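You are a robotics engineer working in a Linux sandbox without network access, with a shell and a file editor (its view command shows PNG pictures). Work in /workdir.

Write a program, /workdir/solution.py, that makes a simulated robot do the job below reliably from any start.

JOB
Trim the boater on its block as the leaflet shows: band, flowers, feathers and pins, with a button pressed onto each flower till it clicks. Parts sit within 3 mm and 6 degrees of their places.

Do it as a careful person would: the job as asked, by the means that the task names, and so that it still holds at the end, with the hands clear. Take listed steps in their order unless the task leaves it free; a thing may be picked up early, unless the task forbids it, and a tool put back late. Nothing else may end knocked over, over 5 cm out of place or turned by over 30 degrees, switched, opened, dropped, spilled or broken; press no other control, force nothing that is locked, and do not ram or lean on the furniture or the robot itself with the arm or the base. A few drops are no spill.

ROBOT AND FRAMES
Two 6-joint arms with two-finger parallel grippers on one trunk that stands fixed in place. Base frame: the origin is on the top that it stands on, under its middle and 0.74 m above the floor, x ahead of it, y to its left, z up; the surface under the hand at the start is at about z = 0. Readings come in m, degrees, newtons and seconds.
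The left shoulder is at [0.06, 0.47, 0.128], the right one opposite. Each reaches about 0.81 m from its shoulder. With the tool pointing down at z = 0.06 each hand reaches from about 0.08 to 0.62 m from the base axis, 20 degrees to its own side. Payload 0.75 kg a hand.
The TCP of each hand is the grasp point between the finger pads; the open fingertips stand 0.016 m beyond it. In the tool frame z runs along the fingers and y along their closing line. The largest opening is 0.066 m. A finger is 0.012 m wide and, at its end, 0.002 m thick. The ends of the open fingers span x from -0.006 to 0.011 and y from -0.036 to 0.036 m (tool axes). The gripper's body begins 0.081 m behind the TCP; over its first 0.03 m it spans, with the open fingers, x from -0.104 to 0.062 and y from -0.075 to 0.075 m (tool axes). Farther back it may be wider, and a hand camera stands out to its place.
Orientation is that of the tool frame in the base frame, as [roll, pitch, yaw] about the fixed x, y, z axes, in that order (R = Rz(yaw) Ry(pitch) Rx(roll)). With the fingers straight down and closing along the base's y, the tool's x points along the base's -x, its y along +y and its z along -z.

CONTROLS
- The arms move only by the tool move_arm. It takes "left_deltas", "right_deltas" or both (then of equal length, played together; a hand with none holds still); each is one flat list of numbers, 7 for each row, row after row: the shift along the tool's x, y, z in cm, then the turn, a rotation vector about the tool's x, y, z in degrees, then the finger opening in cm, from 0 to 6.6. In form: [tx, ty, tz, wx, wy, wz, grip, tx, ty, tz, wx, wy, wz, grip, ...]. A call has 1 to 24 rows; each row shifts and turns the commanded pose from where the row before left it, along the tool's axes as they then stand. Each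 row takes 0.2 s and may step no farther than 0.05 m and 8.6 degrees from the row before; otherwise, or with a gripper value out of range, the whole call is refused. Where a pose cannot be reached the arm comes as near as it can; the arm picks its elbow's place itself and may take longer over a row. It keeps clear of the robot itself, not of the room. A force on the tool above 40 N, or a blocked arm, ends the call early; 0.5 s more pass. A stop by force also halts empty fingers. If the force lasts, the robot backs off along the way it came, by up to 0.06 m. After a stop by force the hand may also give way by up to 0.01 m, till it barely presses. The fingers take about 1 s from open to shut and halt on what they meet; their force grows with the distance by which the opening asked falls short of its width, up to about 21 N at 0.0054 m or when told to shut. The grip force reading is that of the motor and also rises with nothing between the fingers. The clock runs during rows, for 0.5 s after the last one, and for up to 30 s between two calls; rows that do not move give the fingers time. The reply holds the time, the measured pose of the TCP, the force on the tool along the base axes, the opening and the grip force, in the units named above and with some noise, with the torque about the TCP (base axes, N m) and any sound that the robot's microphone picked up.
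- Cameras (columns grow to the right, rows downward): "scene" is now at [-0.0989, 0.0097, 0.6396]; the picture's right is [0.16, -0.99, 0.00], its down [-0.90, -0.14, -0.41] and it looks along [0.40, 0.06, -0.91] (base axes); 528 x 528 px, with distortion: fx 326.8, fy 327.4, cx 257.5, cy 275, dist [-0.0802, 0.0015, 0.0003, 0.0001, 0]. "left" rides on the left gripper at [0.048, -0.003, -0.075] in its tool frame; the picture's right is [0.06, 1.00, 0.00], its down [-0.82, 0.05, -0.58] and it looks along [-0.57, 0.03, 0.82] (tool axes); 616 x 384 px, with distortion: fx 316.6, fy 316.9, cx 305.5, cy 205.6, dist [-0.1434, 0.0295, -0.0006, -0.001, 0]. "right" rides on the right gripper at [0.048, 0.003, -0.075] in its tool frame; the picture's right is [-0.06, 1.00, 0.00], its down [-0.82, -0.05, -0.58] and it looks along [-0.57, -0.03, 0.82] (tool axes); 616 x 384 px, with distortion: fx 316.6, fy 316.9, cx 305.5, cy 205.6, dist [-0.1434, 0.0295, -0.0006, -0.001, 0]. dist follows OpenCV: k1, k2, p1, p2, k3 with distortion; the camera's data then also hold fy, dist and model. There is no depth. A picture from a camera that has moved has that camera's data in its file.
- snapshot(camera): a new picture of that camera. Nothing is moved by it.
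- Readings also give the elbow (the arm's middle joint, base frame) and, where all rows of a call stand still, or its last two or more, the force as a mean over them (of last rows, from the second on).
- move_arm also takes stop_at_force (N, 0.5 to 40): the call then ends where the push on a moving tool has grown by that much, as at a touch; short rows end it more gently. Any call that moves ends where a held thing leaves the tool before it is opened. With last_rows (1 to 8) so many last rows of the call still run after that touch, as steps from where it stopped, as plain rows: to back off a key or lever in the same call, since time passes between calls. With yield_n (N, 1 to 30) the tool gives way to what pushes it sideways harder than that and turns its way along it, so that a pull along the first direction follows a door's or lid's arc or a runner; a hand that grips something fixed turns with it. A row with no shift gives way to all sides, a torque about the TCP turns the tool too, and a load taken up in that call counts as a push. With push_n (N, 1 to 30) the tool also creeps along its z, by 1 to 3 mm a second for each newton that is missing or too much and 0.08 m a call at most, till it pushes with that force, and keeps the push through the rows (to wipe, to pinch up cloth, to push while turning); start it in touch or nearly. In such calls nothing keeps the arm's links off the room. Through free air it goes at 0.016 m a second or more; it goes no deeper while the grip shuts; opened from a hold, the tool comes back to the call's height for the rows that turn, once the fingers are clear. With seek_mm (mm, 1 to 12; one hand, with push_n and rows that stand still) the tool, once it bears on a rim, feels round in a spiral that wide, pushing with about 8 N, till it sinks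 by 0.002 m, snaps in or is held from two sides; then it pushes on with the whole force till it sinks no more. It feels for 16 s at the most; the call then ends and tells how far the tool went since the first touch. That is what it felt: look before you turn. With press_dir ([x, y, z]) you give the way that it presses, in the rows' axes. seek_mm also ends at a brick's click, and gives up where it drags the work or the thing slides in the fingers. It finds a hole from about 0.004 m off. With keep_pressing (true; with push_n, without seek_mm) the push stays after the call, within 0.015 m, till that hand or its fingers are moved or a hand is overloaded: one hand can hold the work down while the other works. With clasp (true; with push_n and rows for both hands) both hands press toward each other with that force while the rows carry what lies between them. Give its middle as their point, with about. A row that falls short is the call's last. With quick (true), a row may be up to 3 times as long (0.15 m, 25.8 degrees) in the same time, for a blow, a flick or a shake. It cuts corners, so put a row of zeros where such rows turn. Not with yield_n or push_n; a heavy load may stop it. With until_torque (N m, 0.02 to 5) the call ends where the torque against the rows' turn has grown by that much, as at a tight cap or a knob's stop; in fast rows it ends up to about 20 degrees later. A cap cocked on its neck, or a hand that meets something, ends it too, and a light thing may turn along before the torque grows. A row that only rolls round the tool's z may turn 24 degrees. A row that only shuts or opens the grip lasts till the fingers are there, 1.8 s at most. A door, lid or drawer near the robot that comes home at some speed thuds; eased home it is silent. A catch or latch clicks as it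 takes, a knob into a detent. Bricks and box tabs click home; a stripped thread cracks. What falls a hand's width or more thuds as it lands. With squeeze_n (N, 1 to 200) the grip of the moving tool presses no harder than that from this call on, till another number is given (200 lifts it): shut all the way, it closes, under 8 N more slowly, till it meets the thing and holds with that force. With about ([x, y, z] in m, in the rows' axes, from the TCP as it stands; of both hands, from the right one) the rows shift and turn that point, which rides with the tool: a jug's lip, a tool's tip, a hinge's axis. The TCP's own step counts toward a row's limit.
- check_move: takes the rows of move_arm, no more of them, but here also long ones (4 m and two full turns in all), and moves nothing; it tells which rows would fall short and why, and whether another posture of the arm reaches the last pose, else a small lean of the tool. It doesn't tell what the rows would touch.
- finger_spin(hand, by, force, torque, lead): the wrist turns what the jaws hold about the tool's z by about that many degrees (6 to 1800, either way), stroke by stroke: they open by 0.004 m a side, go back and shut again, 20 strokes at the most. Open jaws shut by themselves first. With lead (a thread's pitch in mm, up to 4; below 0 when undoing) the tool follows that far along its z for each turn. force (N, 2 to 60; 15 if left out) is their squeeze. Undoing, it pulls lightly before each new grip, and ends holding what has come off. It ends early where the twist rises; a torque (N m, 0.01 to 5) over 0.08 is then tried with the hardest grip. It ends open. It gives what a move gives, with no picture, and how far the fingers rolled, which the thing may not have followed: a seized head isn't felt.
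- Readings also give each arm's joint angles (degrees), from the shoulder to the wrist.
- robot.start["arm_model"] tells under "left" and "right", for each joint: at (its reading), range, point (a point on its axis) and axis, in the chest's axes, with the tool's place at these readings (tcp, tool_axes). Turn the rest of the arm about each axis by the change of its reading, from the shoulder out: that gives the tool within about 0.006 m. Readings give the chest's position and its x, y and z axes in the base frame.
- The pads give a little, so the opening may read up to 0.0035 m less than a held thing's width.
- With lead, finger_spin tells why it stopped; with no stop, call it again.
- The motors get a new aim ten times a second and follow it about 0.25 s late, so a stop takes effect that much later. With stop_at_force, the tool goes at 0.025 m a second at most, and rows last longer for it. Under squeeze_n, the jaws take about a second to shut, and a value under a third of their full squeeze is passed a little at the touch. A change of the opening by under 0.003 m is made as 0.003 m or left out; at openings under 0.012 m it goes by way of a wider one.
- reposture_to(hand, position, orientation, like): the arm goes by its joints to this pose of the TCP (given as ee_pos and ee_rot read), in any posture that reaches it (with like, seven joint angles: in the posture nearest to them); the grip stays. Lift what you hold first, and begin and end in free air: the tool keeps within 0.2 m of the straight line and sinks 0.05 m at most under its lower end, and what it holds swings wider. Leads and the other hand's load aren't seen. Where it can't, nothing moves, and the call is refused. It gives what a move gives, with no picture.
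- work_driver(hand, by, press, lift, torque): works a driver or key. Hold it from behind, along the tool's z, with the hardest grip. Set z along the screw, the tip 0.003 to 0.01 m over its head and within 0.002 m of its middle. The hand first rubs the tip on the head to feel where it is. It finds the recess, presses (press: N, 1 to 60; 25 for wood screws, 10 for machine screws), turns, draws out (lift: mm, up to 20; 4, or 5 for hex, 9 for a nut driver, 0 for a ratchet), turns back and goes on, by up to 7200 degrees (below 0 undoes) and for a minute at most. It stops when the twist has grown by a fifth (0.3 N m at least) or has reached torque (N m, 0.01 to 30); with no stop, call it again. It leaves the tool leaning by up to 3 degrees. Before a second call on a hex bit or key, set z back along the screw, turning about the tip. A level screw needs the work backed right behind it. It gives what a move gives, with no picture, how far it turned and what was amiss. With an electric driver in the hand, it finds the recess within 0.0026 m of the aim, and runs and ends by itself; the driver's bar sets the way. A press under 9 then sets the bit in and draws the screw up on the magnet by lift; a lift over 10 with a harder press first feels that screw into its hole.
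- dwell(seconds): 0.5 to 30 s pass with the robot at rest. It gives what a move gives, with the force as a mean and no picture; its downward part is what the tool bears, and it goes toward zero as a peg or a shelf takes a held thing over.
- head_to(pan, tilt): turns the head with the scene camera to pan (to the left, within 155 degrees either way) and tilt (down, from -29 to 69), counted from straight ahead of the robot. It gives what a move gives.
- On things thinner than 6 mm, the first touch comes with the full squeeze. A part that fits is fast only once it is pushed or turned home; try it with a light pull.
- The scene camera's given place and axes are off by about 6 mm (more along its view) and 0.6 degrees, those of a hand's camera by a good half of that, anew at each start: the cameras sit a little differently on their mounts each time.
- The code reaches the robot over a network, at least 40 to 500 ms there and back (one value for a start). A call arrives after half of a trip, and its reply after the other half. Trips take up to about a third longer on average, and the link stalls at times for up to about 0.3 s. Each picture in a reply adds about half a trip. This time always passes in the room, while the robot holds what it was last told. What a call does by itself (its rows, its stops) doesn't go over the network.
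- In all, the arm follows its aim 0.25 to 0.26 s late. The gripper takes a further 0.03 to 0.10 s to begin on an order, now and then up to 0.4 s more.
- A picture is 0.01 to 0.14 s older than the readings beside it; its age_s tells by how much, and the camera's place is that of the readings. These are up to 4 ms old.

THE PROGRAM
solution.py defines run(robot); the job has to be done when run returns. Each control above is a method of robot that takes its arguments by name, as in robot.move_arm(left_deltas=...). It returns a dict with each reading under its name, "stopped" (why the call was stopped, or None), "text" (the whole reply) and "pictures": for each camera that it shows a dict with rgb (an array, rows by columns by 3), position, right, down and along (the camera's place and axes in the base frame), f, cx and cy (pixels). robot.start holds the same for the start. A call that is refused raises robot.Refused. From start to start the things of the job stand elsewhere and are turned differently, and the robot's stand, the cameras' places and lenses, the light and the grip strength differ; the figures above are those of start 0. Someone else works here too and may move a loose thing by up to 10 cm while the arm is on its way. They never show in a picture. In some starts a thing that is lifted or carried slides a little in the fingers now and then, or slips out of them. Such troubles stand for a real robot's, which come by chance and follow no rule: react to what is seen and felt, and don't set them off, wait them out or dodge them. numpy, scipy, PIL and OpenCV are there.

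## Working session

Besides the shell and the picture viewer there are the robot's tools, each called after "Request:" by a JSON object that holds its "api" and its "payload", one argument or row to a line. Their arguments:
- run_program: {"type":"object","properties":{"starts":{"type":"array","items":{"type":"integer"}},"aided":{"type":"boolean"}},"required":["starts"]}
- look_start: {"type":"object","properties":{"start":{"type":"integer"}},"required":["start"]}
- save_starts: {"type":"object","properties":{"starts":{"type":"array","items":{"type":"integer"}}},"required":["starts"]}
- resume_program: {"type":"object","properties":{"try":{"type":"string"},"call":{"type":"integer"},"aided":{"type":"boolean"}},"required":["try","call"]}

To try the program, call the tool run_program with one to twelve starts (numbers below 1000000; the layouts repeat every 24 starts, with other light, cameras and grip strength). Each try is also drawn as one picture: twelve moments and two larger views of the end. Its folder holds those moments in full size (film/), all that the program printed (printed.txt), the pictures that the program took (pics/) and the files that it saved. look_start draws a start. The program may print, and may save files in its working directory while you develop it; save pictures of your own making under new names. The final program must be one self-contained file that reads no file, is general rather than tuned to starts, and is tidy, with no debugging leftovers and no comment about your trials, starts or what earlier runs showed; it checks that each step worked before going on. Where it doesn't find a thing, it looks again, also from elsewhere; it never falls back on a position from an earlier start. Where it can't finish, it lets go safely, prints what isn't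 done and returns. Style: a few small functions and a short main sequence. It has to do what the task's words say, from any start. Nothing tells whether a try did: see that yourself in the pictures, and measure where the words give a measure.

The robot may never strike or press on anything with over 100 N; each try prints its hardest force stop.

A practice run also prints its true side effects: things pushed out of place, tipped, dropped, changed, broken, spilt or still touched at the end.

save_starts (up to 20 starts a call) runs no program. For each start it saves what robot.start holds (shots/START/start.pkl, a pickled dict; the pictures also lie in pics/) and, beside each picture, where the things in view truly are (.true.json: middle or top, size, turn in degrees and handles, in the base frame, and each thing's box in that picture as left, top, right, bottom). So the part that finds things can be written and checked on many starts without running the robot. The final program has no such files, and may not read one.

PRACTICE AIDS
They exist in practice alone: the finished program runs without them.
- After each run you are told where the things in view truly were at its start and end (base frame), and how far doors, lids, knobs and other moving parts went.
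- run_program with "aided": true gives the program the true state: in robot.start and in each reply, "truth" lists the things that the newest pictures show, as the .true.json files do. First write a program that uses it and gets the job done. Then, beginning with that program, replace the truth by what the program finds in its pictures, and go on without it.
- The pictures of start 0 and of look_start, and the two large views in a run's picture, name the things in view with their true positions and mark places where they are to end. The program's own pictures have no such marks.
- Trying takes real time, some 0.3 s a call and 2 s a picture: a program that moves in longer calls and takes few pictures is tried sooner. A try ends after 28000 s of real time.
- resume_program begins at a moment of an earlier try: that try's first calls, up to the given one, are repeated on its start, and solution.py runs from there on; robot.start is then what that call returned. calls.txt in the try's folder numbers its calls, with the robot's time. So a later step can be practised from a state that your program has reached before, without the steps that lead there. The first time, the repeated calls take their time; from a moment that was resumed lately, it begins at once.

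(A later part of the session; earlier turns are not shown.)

View /workdir/runs/028_start108/film.png

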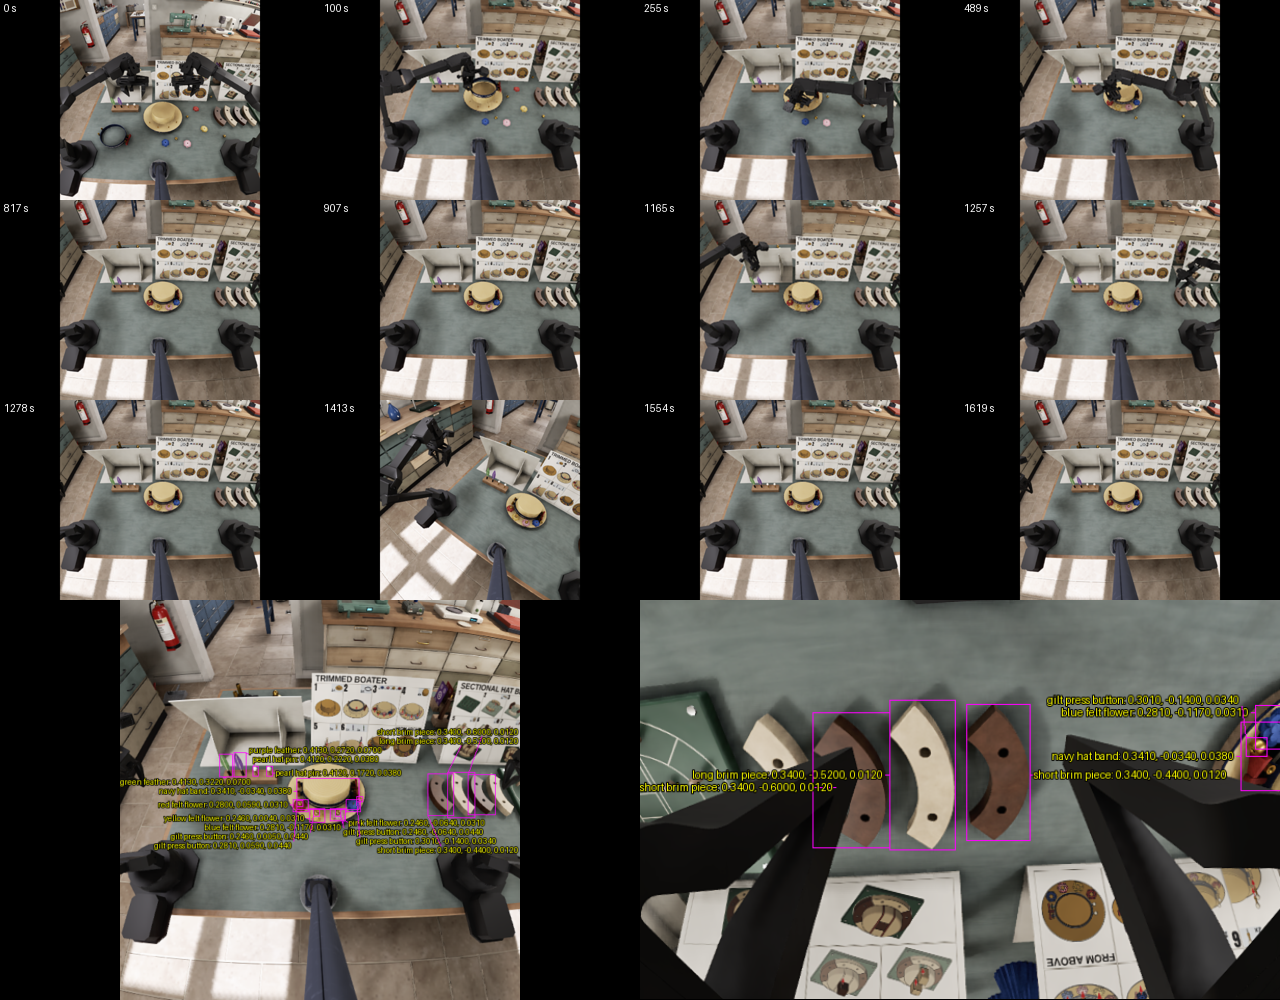

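```bash
cd /workdir; wc -l src/*.py; cat src/a_geom.py src/b_vision.py src/c_shapes.py
```

```text
  106 src/a_geom.py
  218 src/b_vision.py
  144 src/c_shapes.py
  327 src/d_arm.py
  170 src/e_survey.py
  111 src/f_parts.py
  136 src/g_plan.py
  433 src/h_work.py
 1645 total
"""Trim a boater as its leaflet shows: band, flowers, press buttons, pins, feathers.

Lengths are in millimetres, angles in degrees, poses are 4 x 4 matrices. The arms' readings
are some degrees off, so every picture is used to refine one joint estimate of the arms' errors
and of the parts' poses, by laying the parts' known outlines on the edges in the picture.
"""
from collections import namedtuple
from contextlib import suppress

import cv2
import numpy as np
from scipy.spatial import ConvexHull
from scipy.spatial.transform import Rotation

norm = np.linalg.norm
inv = np.linalg.inv


# ---------------------------------------------------------------- geometry

def shift(x=0.0, y=0.0, z=0.0):
    T = np.eye(4)
    T[:3, 3] = x, y, z
    return T


def turn(axis, degrees):
    """Rotation about 'x', 'y' or 'z'; an array of angles gives a stack of poses."""
    i, j = {'x': (1, 2), 'y': (2, 0), 'z': (0, 1)}[axis]
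    a = np.radians(degrees)
    T = np.tile(np.eye(4), np.shape(a) + (1, 1))
    T[..., i, i] = T[..., j, j] = np.cos(a)
    T[..., j, i], T[..., i, j] = np.sin(a), -np.sin(a)
    return T


def from_step(step):
    """Pose from a shift and a rotation vector."""
    T = shift(*step[:3])
    T[:3, :3] = cv2.Rodrigues(np.radians(step[3:]).astype(float))[0]
    return T


def to_step(T):
    return np.r_[T[:3, 3], Rotation.from_matrix(T[:3, :3]).as_rotvec(degrees=True)]


def apply(T, points):
    return np.asarray(points) @ np.swapaxes(T[..., :3, :3], -1, -2) + T[..., None, :3, 3]


def place(T):
    return T[..., :3, 3]


def heading(T):
    return np.degrees(np.arctan2(T[1, 0], T[0, 0]))


def wrap(angle, period=360):
    return (angle + period / 2) % period - period / 2


def hand_pose(point, yaw, tilt=0.0, roll=0.0):
    """Fingers down, then swung by tilt toward yaw; at roll 0 the camera trails behind them."""
    return shift(*point) @ turn('z', yaw) @ turn('y', 180 - tilt) @ turn('z', roll)


# ---------------------------------------------------------------- kinematics

SIDE = {'left': 1, 'right': -1}
JOINT_RANGE = np.array([[-170, 170], [-100, 66], [18, 172], [-170, 170], [12, 122], [-170, 170]])
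UPPER_ARM, FOREARM, HAND = np.hypot(59.5, 300), 300.0, 200.0


def shoulder(side):
    return shift(60, 470 * SIDE[side], 128)


def links(side, q):
    """Poses of elbow and tool for one set of joint angles or a stack of them."""
    q = np.asarray(q).T
    elbow = (shoulder(side) @ turn('z', q[0]) @ turn('y', q[1]) @ shift(59.5, 0, 300)
             @ turn('y', q[2] - 90))
    wrist = elbow @ shift(FOREARM) @ turn('x', q[3]) @ turn('y', q[4]) @ turn('x', q[5])
    return elbow, wrist @ shift(HAND) @ turn('y', 90)


def joints(side, T):
    """Joint angles for one tool pose or a stack; out of reach they are those of the stretched arm."""
    w = place(T) - HAND * T[..., :3, 2] - place(shoulder(side))
    d, a, b = norm(w, axis=-1), UPPER_ARM, FOREARM
    at_shoulder, at_elbow = np.degrees(np.arccos(np.clip(
        [(a * a + d * d - b * b) / (2 * a * d), (a * a + b * b - d * d) / (2 * a * b)], -1, 1)))
    waist = np.degrees(np.arctan2(w[..., 1], w[..., 0]))
    lift = 78.78 - np.degrees(np.arcsin(w[..., 2] / d)) - at_shoulder
    bend = 191.22 - at_elbow
    M = np.moveaxis(turn('y', 90 - lift - bend) @ turn('z', -waist) @ T @ turn('y', -90), (-2, -1), (0, 1))
    wrist = np.arctan2([M[1, 0], np.hypot(M[1, 0], M[2, 0]), M[0, 1]], [-M[2, 0], M[0, 0], M[0, 2]])
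    return np.stack([waist, lift, bend, *np.degrees(wrist)], -1)


def joint_margin(q):
    return np.minimum(q - JOINT_RANGE[:, 0], JOINT_RANGE[:, 1] - q).min(-1)


# ---------------------------------------------------------------- estimation

class Belief:
    """A joint Gaussian over named blocks of small corrections."""

    def __init__(self):
        self.mean, self.cov, self.slots = np.zeros(0), np.zeros((0, 0)), {}

    def __getitem__(self, name):
        return self.mean[self.slots[name]]

    def fade(self, name, sigma, keep=0.0):
        """Add a block, or let it drift: it keeps that share and tends to a spread of sigma."""
        if name not in self.slots:
            self.slots[name] = np.arange(len(sigma)) + len(self.mean)
            self.mean, self.cov = np.pad(self.mean, (0, len(sigma))), np.pad(self.cov, (0, len(sigma)))
        k = self.slots[name]
        self.mean[k] *= keep
        self.cov[k] *= keep
        self.cov[:, k] *= keep
        self.cov[k, k] += np.square(sigma) * (1 - keep * keep)

    def loosen(self, name, sigma):
        k = self.slots[name]
        self.cov[k, k] += np.square(sigma)

    def slope(self, pose):
        """pose() and its derivative by every correction, as steps in its own frame."""
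        T, J = pose(), np.zeros((6, len(self.mean)))
        back = inv(T)
        for k in range(len(self.mean)):
            self.mean[k] += 1e-3
            D = back @ pose()
            self.mean[k] -= 1e-3
            J[:, k] = np.r_[place(D), np.degrees([D[2, 1], D[0, 2], D[1, 0]])] / 1e-3
        return T, J


class View:
    """A picture, with a function that gives its camera's believed pose."""

    def __init__(self, camera, picture, pose, covers=()):
        self.camera = camera
        self.rgb, self.pose, self.covers = picture['rgb'].astype(np.float32), pose, covers
        self.focus = np.array([picture['f'], picture.get('fy', picture['f'])])
        self.middle = np.array([picture['cx'], picture['cy']])
        self.dist = np.array(picture.get('dist', np.zeros(5)), float)
        self.size = np.array(self.rgb.shape[1::-1])

    def pixels(self, points):
        """Pixels of points that are given in the camera's frame."""
        xy = np.clip(points[..., :2] / np.maximum(points[..., 2:], 1), -1.6, 1.6)
        k1, k2, p1, p2 = self.dist[:4]
        r2 = (xy * xy).sum(-1, keepdims=True)
        xy = xy * (1 + k1 * r2 + k2 * r2 * r2 + 2 * (xy @ [p2, p1])[..., None]) + r2 * [p2, p1]
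        return xy * self.focus + self.middle

    def project(self, points):
        return self.pixels(apply(inv(self.pose()), points))

    def on_plane(self, pixels, height):
        """The points at that height which show at these pixels."""
        xy = (np.reshape(pixels, (-1, 1, 2)) - self.middle) / self.focus
        xy = cv2.undistortPoints(xy, np.eye(3), self.dist)[:, 0]
        T = self.pose()
        rays = np.c_[xy, np.ones(len(xy))] @ T[:3, :3].T
        return place(T) + rays * (height - T[2, 3]) / np.minimum(rays[:, 2:], -1e-3)

    def colours(self, pixels):
        p = pixels.astype(np.float32)
        return cv2.remap(self.rgb, p[..., 0], p[..., 1], cv2.INTER_LINEAR, borderMode=cv2.BORDER_REPLICATE)


# A shape is a list of layers, the foremost first. A layer is the union of convex pieces (point
# clouds) or, if it is a hole, what they have in common. tint is a colour direction, or either of
# two, in which its inside outshines its outside; or ANY; or HIDES, if it only covers those behind.
# A layer that is nearly round is not trusted to tell the yaw.
Layer = namedtuple('Layer', 'tint pieces hole round', defaults=[False, False])
Outline = namedtuple('Outline', 'points normals tints layers')
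ANY, HIDES = (0, 0, 0), None


def silhouette(piece):
    """Corners of a convex piece's silhouette (camera frame) and its sides' outward normals."""
    piece = piece[piece[:, 2] > 10]
    xy = (piece[:, :2] / piece[:, 2:]).astype(np.float32)
    order = cv2.convexHull(xy, returnPoints=False)[:, 0] if len(xy) > 2 else []
    if len(order) < 3:
        return None
    corners = piece[np.r_[order, order[0]]]
    flat = corners[:, :2] / corners[:, 2:]
    sides = np.diff(flat, axis=0)
    lengths = norm(sides, axis=1) + 1e-12
    return corners, flat, sides[:, ::-1] * [1, -1] / lengths[:, None], lengths


def outside(hull, points):
    """How far points lie outside a silhouette, in focal lengths."""
    _, flat, normals, _ = hull
    return (points[:, :2] / points[:, 2:] @ normals.T - (flat[:-1] * normals).sum(1)).max(1)


def outline(view, shape, T):
    """Points along the edges of a shape that has the pose T in the camera's frame, as far as
    neither the shape itself nor the view's covers hide them."""
    pixel = 1 / view.focus[0]
    front, found = [h for h in map(silhouette, view.covers) if h], []
    for number, layer in enumerate(shape):
        hulls = [h for h in (silhouette(apply(T, p)) for p in layer.pieces) if h]
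        for hull in hulls if layer.tint is not HIDES else ():
            corners, _, normals, lengths = hull
            arc = np.r_[0, np.cumsum(lengths)]
            count = int(np.clip(arc[-1] / (4 * pixel), 10, 3000))
            along = np.interp((np.arange(count) + 0.5) / count * arc[-1], arc, np.arange(len(arc)))
            k = along.astype(int)
            points = corners[k] + (along - k)[:, None] * (corners[k + 1] - corners[k])
            shown = np.flatnonzero((abs(view.pixels(points) - view.size / 2) < view.size / 2 - 4).all(1))
            shown = shown[::1 + len(shown) // 150]
            points, k, seen = points[shown], k[shown], np.full(len(shown), True)
            for other in front:
                seen &= outside(other, points) > 2.5 * pixel
            for other in hulls:
                if other is not hull:
                    seen &= outside(other, points) * (-1 if layer.hole else 1) > 0.5 * pixel
            found.append((points[seen], normals[k][seen], np.broadcast_to(layer.tint, (seen.sum(), 2, 3)),
                          np.full(seen.sum(), number)))
        front += [] if layer.hole else hulls
    return Outline(*map(np.concatenate, zip(*found))) if found else Outline([], [], [], [])


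def contrast(inside, beyond, tints):
    """Strength of the edges between these colours, relative to their brightness."""
    step = inside - beyond
    signed = (step[..., None, :] * tints).sum(-1).max(-1)
    strength = np.where(tints.any((-2, -1)), signed, norm(step, axis=-1) / np.sqrt(3))
    return strength / (20 + (inside + beyond).mean(-1) / 2)


def edge_offsets(view, edges, reach):
    """Distance along each normal to the best edge within reach pixels, and its strength."""
    steps = np.arange(-reach - 1.5, reach + 1.6, 0.5)
    across = view.pixels(edges.points)[:, None] + steps[:, None] * edges.normals[:, None]
    sideways = edges.normals[:, None, ::-1] * [1, -1]
    profile = sum(view.colours(across + k * sideways) for k in (-1, 0, 1)) / 3
    mean = profile.mean(1, keepdims=True)
    half = (profile[:, :-4] - profile[:, 4:]) / 2
    strength, steps = contrast(mean + half, mean - half, edges.tints[:, None]), steps[2:-2]
    before, here, after = strength[:, :-2], strength[:, 1:-1], strength[:, 2:]
    peaks = np.where((here >= before) & (here > after), here, 0)
    best = np.arange(len(peaks)), np.argmax(peaks * np.exp(-(steps[1:-1] / reach) ** 2), 1)
    curve = np.minimum(before - 2 * here + after, -1e-9)[best]
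    return steps[1:-1][best[1]] + np.clip(0.25 * (before - after)[best] / curve, -0.5, 0.5), peaks[best]


def edge_scores(view, at, out, tints):
    """How much, up to 1, these pixels look like edges that run square to `out`."""
    along = out[:, ::-1] * [1, -1]
    score = contrast(view.colours(at - out), view.colours(at + out), tints)
    score -= contrast(view.colours(at - along), view.colours(at + along), np.array([ANY]))
    return np.clip(score / 0.25, -0.2, 1)


def best_shift(view, edges, spread):
    """The shift in the picture, of that covariance, that puts an outline on the most edges."""
    reach = np.clip(3 * np.sqrt(np.diag(spread)), 2, 60)
    grid = np.stack(np.meshgrid(*(np.arange(-r, r + 1, 1.5) for r in reach)), -1).reshape(-1, 2)
    points, normals, tints, _ = (field[::1 + len(field) // 90] for field in edges)
    score = edge_scores(view, view.pixels(points) + grid[:, None], 1.5 * normals, tints).mean(1)
    return grid[np.argmax(score - 0.006 * (grid @ inv(spread + np.eye(2)) * grid).sum(1))]


def pixel_slopes(view, points, T):
    """Derivatives of the points' pixels by a step of the pose T that carries them."""
    steps = [T @ from_step(1e-2 * unit) @ inv(T) for unit in np.eye(6)]
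    return np.stack([view.pixels(apply(S, points)) - view.pixels(points) for S in steps], -1) / 1e-2


def fit(belief, view, shape, pose, least=0.5, hidden=None):
    """Lay a shape, believed at pose(), on the picture and return the share of its outline that
    was found. The belief is updated only if that share is at least `least`."""
    def relative():
        return inv(view.pose()) @ pose()

    prior, share = belief.mean.copy(), 0.0
    for stage, reach in enumerate((None, 10, 10, 7, 5, 3.5, 2.5, 2)):
        T, J = belief.slope(relative) if stage in (0, 3) else (relative(), J)
        edges = outline(view, shape, T)
        if hidden and len(edges.points):
            seen = ~hidden(apply(view.pose(), edges.points), place(view.pose()))
            edges = Outline(*(field[seen] for field in edges))
        if len(edges.points) < 8:
            share = 0.0
            break
        slopes, spread = pixel_slopes(view, edges.points, T), J @ belief.cov @ J.T
        slopes[np.array([layer.round for layer in shape])[edges.layers], :, 5] = 0
        if reach is None:
            A = slopes.mean(0)
            W, miss = np.eye(2), best_shift(view, edges, A @ spread @ A.T)
        else:
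            A = (edges.normals[:, :, None] * slopes).sum(1)
            reach = min(reach, 2 + 3 * np.sqrt((A @ spread * A).sum(1).max()))
            miss, strength = edge_offsets(view, edges, np.ceil(2 * reach) / 2)
            weight = np.clip(strength / 0.1 - 0.3, 0, 1) / (1 + (2 * miss / reach) ** 2) ** 2
            share = np.mean((strength > 0.05) & (abs(miss) < 1.2))
            W = np.diag(weight * min(1, 40 / len(miss)) / 0.4 ** 2)
            for number in set(edges.layers):    # blur makes a whole layer look a little fat or thin
                w = W @ (edges.layers == number)
                W = W - np.outer(w, w) / (w[edges.layers == number].sum() + 1 / 0.3 ** 2)
        gain = belief.cov @ J.T @ inv(np.eye(6) + A.T @ W @ A @ spread) @ A.T @ W
        belief.mean = prior + gain @ (miss + A @ J @ (belief.mean - prior))
    if share < least or not share:
        belief.mean = prior
    else:
        cov = belief.cov - gain @ A @ J @ belief.cov
        belief.cov = (cov + cov.T) / 2
    return share


# ---------------------------------------------------------------- shapes

def oval(a, b, z, x=0.0, y=0.0):
    t = np.linspace(0, 2 * np.pi, int(10 * np.sqrt(max(a, b))) + 4, endpoint=False)
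    return np.c_[x + a * np.cos(t), y + b * np.sin(t), np.full(len(t), z)]


def drum(a, b, bottom, top):
    return np.vstack([oval(a, b, bottom), oval(a, b, top)])


def lathe(*profile, x=0.0, y=0.0):
    """A round piece from pairs of radius and height."""
    return np.vstack([oval(r, r, z, x, y) for r, z in profile])


def block(x, y, z, pitch=1e3):
    """A grid of points that fills the box with these ranges."""
    axes = [np.linspace(a, b, int(abs(b - a) / pitch) + 2) for a, b in (x, y, z)]
    return np.unique(np.stack(np.meshgrid(*axes), -1).reshape(-1, 3), axis=0)


def petals(at, radius, turned, *heights):
    angles = np.radians(np.arange(0, 360, 60) + turned)
    return [oval(0.85 * at, 0.85 * at, heights[0])] + [
        lathe(*((radius, z) for z in heights), x=at * np.cos(a), y=at * np.sin(a)) for a in angles]


def vane(*stations):
    """A stretch of a feather, from pairs of half width and height; it curves toward y."""
    return np.array([(x, 1.5 + (z - 25) / 47 + ((z - 25) / 42) ** 2 + y, z)
                     for w, z in stations for x in (w, -w) for y in (1.05, -1.05)])


def squashed(shape, direction, ratio):
    S = np.eye(3) + (ratio - 1) * np.outer(direction, direction)
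    return [layer._replace(pieces=[piece @ S for piece in layer.pieces]) for layer in shape]


class Solid:
    """A convex obstacle, the hull of some points."""

    def __init__(self, points):
        faces = np.unique(ConvexHull(points).equations[:, :3].round(1), axis=0)
        normals = np.vstack([faces, np.delete(block((-1, 1), (-1, 1), (-1, 1), 2), 13, 0)])
        self.points, self.normals = points, normals / norm(normals, axis=1, keepdims=True)
        self.offsets = (points @ self.normals.T).max(0)
        self.middle = (points.min(0) + points.max(0)) / 2
        self.radius = norm(points - self.middle, axis=1).max()

    def distance(self, points):
        return (points @ self.normals.T - self.offsets).max(-1)


def solids(*clouds):
    return [Solid(cloud) for cloud in clouds]


BRIGHT, DARK = (1 / 3,) * 3, (-1 / 3,) * 3
GILT, NAVY = ((0, 0, -1), (0.7, 0, -0.7)), np.array([DARK, (-0.3, -0.5, 0.8)])

# The hat's frame lies on the table, x away from the robot. Each flower's colour names its peg.
BRIM_TOP, PEG_TOP, CROWN_TOP = 25.0, 44.3, 88.0
PEGS = {'red': (-60.6, 88.3), 'yellow': (-95.7, 34.2), 'pink': (-95.7, -34.2), 'blue': (-60.6, -88.3)}
CROWN = np.vstack([oval(70, 80, BRIM_TOP), oval(68, 78, 82), oval(65, 75, CROWN_TOP)])
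HAT_SOLIDS = solids(drum(127, 137, 21, BRIM_TOP - 1), drum(115, 125, 0, 21), CROWN,
                    *(lathe((3, BRIM_TOP), (3, PEG_TOP), x=x, y=y) for x, y in PEGS.values()))

# The band's x points at its bow. Pins and feathers have their origin where they rest on a rim.
BAND_TOP = 26.0
BOW_TUBES, PLAIN_TUBES = ([(x, y, BAND_TOP) for y in (19, -19)] for x in (95, -95))
BOW, LUGS = block((82, 108), (-33, 33), (0, BAND_TOP)), block((-101, -82), (-25, 25), (0, BAND_TOP))
BAND = [Layer(DARK, [oval(3.85, 3.85, z, x, y) for x, y, z in BOW_TUBES + PLAIN_TUBES]),
        Layer(ANY, [oval(5.6, 5.6, z, x, y) for x, y, z in BOW_TUBES + PLAIN_TUBES]),
        Layer(ANY, [lathe((5.6, 0.2), (5.6, z - 1), x=x, y=y) for x, y, z in PLAIN_TUBES]),
        Layer(HIDES, [BOW]),
        Layer(-NAVY, [oval(81.5, 71.45, BAND_TOP + 0.1), oval(81.5, 71.45, 0.7)], hole=True, round=True),
        Layer(NAVY, [drum(84.45, 74.2, 0.7, BAND_TOP + 0.1)], round=True)]
FLOWER_TOP, BUTTON_TOP = 11.0, 14.0
FLOWER = [Layer(DARK, [oval(3.1, 3.1, FLOWER_TOP)]), Layer(ANY, petals(10.2, 5.6, 0, FLOWER_TOP)),
          Layer(ANY, petals(13.7, 8, 30, 8.1)), Layer(ANY, petals(14.8, 8.6, 0, 4, 0))]
BUTTON = [Layer(GILT, [lathe((8.3, 0), (8.7, 4), (8.85, 8), (8, 11), (5, 13.4), (1, BUTTON_TOP))])]
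SHAFT_LENGTH = 21.0
SHAFT = lathe((1, -SHAFT_LENGTH), (2, -18), (2, 0))
PEARL = lathe(*((7.4 * np.cos(t), 33.2 + 8.4 * np.sin(t)) for t in np.linspace(-1.4, 1.4, 11)))
PIN = [Layer(ANY, [PEARL]), Layer(GILT, [lathe((2.9, 0), (2.9, 28)), lathe((4.9, 0), (4.9, 2.6))]),
       Layer(ANY, [SHAFT])]
FERRULE = lathe((5.1, 0), (5.1, 19.8), (2.5, 24.2))
VANE = [vane((0.4, 25), (4.7, 31), (8.2, 37), (11.5, 49), (12.3, 62)),
        vane((12.3, 62), (10.4, 78), (5.8, 93), (1, 103))]
PLUMES = {colour: [Layer(DARK, [FERRULE]), Layer((tint, DARK), VANE), Layer(ANY, [SHAFT])]
          for colour, tint in (('green', (-0.5, 1, -0.5)), ('purple', (0.5, -1, 0.5)))}

# The holder's x points from its feathers to its pins.
HOLDER_TOP = 28.0
HOLES = {'green feather': -75, 'purple feather': -25, 'first pin': 25, 'second pin': 75}
HOLDER_BLOCK = block((-100, 100), (-25, 25), (0, HOLDER_TOP))
HOLDER = [Layer(((1.5, -1, -0.5), np.divide(BRIGHT, 2)), [HOLDER_BLOCK])]

# A leaflet stands on an easel, whose frame lies at the board's foot; the board leans toward x.
EASEL_WIDTH, EASEL_DEPTH = 420.0, 193.0
BOARD = apply(turn('y', 30), block((-2, 2), (-210, 210), (0, 306)))
FOOT = block((0, EASEL_DEPTH), (-210, 210), (0, 3))
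RIBS = [np.array([[x, y + dy, z] for x, z in ((0, 0), (185, 0), (110, 190)) for dy in (-4, 4)]) for y in (-127, 127)]
EASEL = [Layer(ANY, [BOARD, FOOT])]
EASEL_SOLIDS = solids(np.vstack([BOARD, apply(turn('y', 30), block((24, 24), (-210, 210), (14, 250)))]), FOOT, *RIBS)


def hat_shape(bare_pegs):
    pegs = [lathe((2.4, BRIM_TOP), (2.4, PEG_TOP - 2.4), (1.7, PEG_TOP - 0.7), (0.3, PEG_TOP), x=x, y=y)
            for x, y in bare_pegs]
    return [Layer(HIDES, [CROWN]), Layer(GILT, pegs), Layer((1, 0, 0), [oval(125.1, 135, BRIM_TOP)], round=True)]


# The gripper in the tool's frame. A finger's y counts outward from its pad.
PADS = shift(3, 0, 10)
FINGER_TIP = np.array([[13.9, 16.7, -16], [8.14, 0.13, 16.4], [-1.85, -0.12, 15.3], [-13.4, 3.1, -16]])
FINGER_ROOT = np.array([FINGER_TIP[0], FINGER_TIP[3], [14, 0, -16], [18, 24, -30], [25, 26, -60],
                        [25, 0, -60], [-24, 3, -45]])
FINGER_SLICES = [block((np.interp(z, (-80, -16, 16), (-25, -13.5, -2.5)), np.interp(z, (-80, -16, 16), (25, 14, 8.5))),
                       (0, np.interp(z, (-80, -30, -16, 16), (26, 24, 17, 2))), (z, z), 14)
                 for z in (16, 8, 0, -8, -16, -28, -42, -58, -74)]
FINGER = np.vstack(FINGER_SLICES)
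HOUSING = [block((-32, 32), (-75, 75), (-111, -81), 26), block((-104, -32), (-38, 38), (-140, -96), 26),
           block((35, 64), (-22, 22), (-110, -66), 23), block((-35, 35), (-35, 35), (-230, -140), 46)]
FINGER_SOLIDS, HAND_SOLIDS = solids(np.vstack(FINGER_SLICES[:5]), np.vstack(FINGER_SLICES[4:])), solids(*HOUSING)
FOREARM_SOLIDS = solids(block((-40, 340), (-40, 40), (-40, 40)))
UPPER_ARM_SOLIDS = solids(block((-100, 0), (-40, 40), (-300, 40)))
STAND_SOLIDS = solids(drum(48, 48, 0, 30), block((-28, 28), (-28, 28), (0, 700)), block((-130, 0), (-30, 30), (500, 700)), *(
    piece + [60, y, 0] for y in (470, -470) for piece in (drum(103, 103, 0, 125), drum(55, 55, 0, 190))))


def finger_frames(width):
    return [np.diag([1.0, sign, 1, 1]) @ shift(0, width / 2) for sign in (1, -1)]


def both_fingers(points, width):
    return [apply(T, points) for T in finger_frames(width)]


def finger_shape(width):
    return [Layer(HIDES, both_fingers(FINGER_ROOT, width)), Layer(DARK, both_fingers(FINGER_TIP, width))]
```

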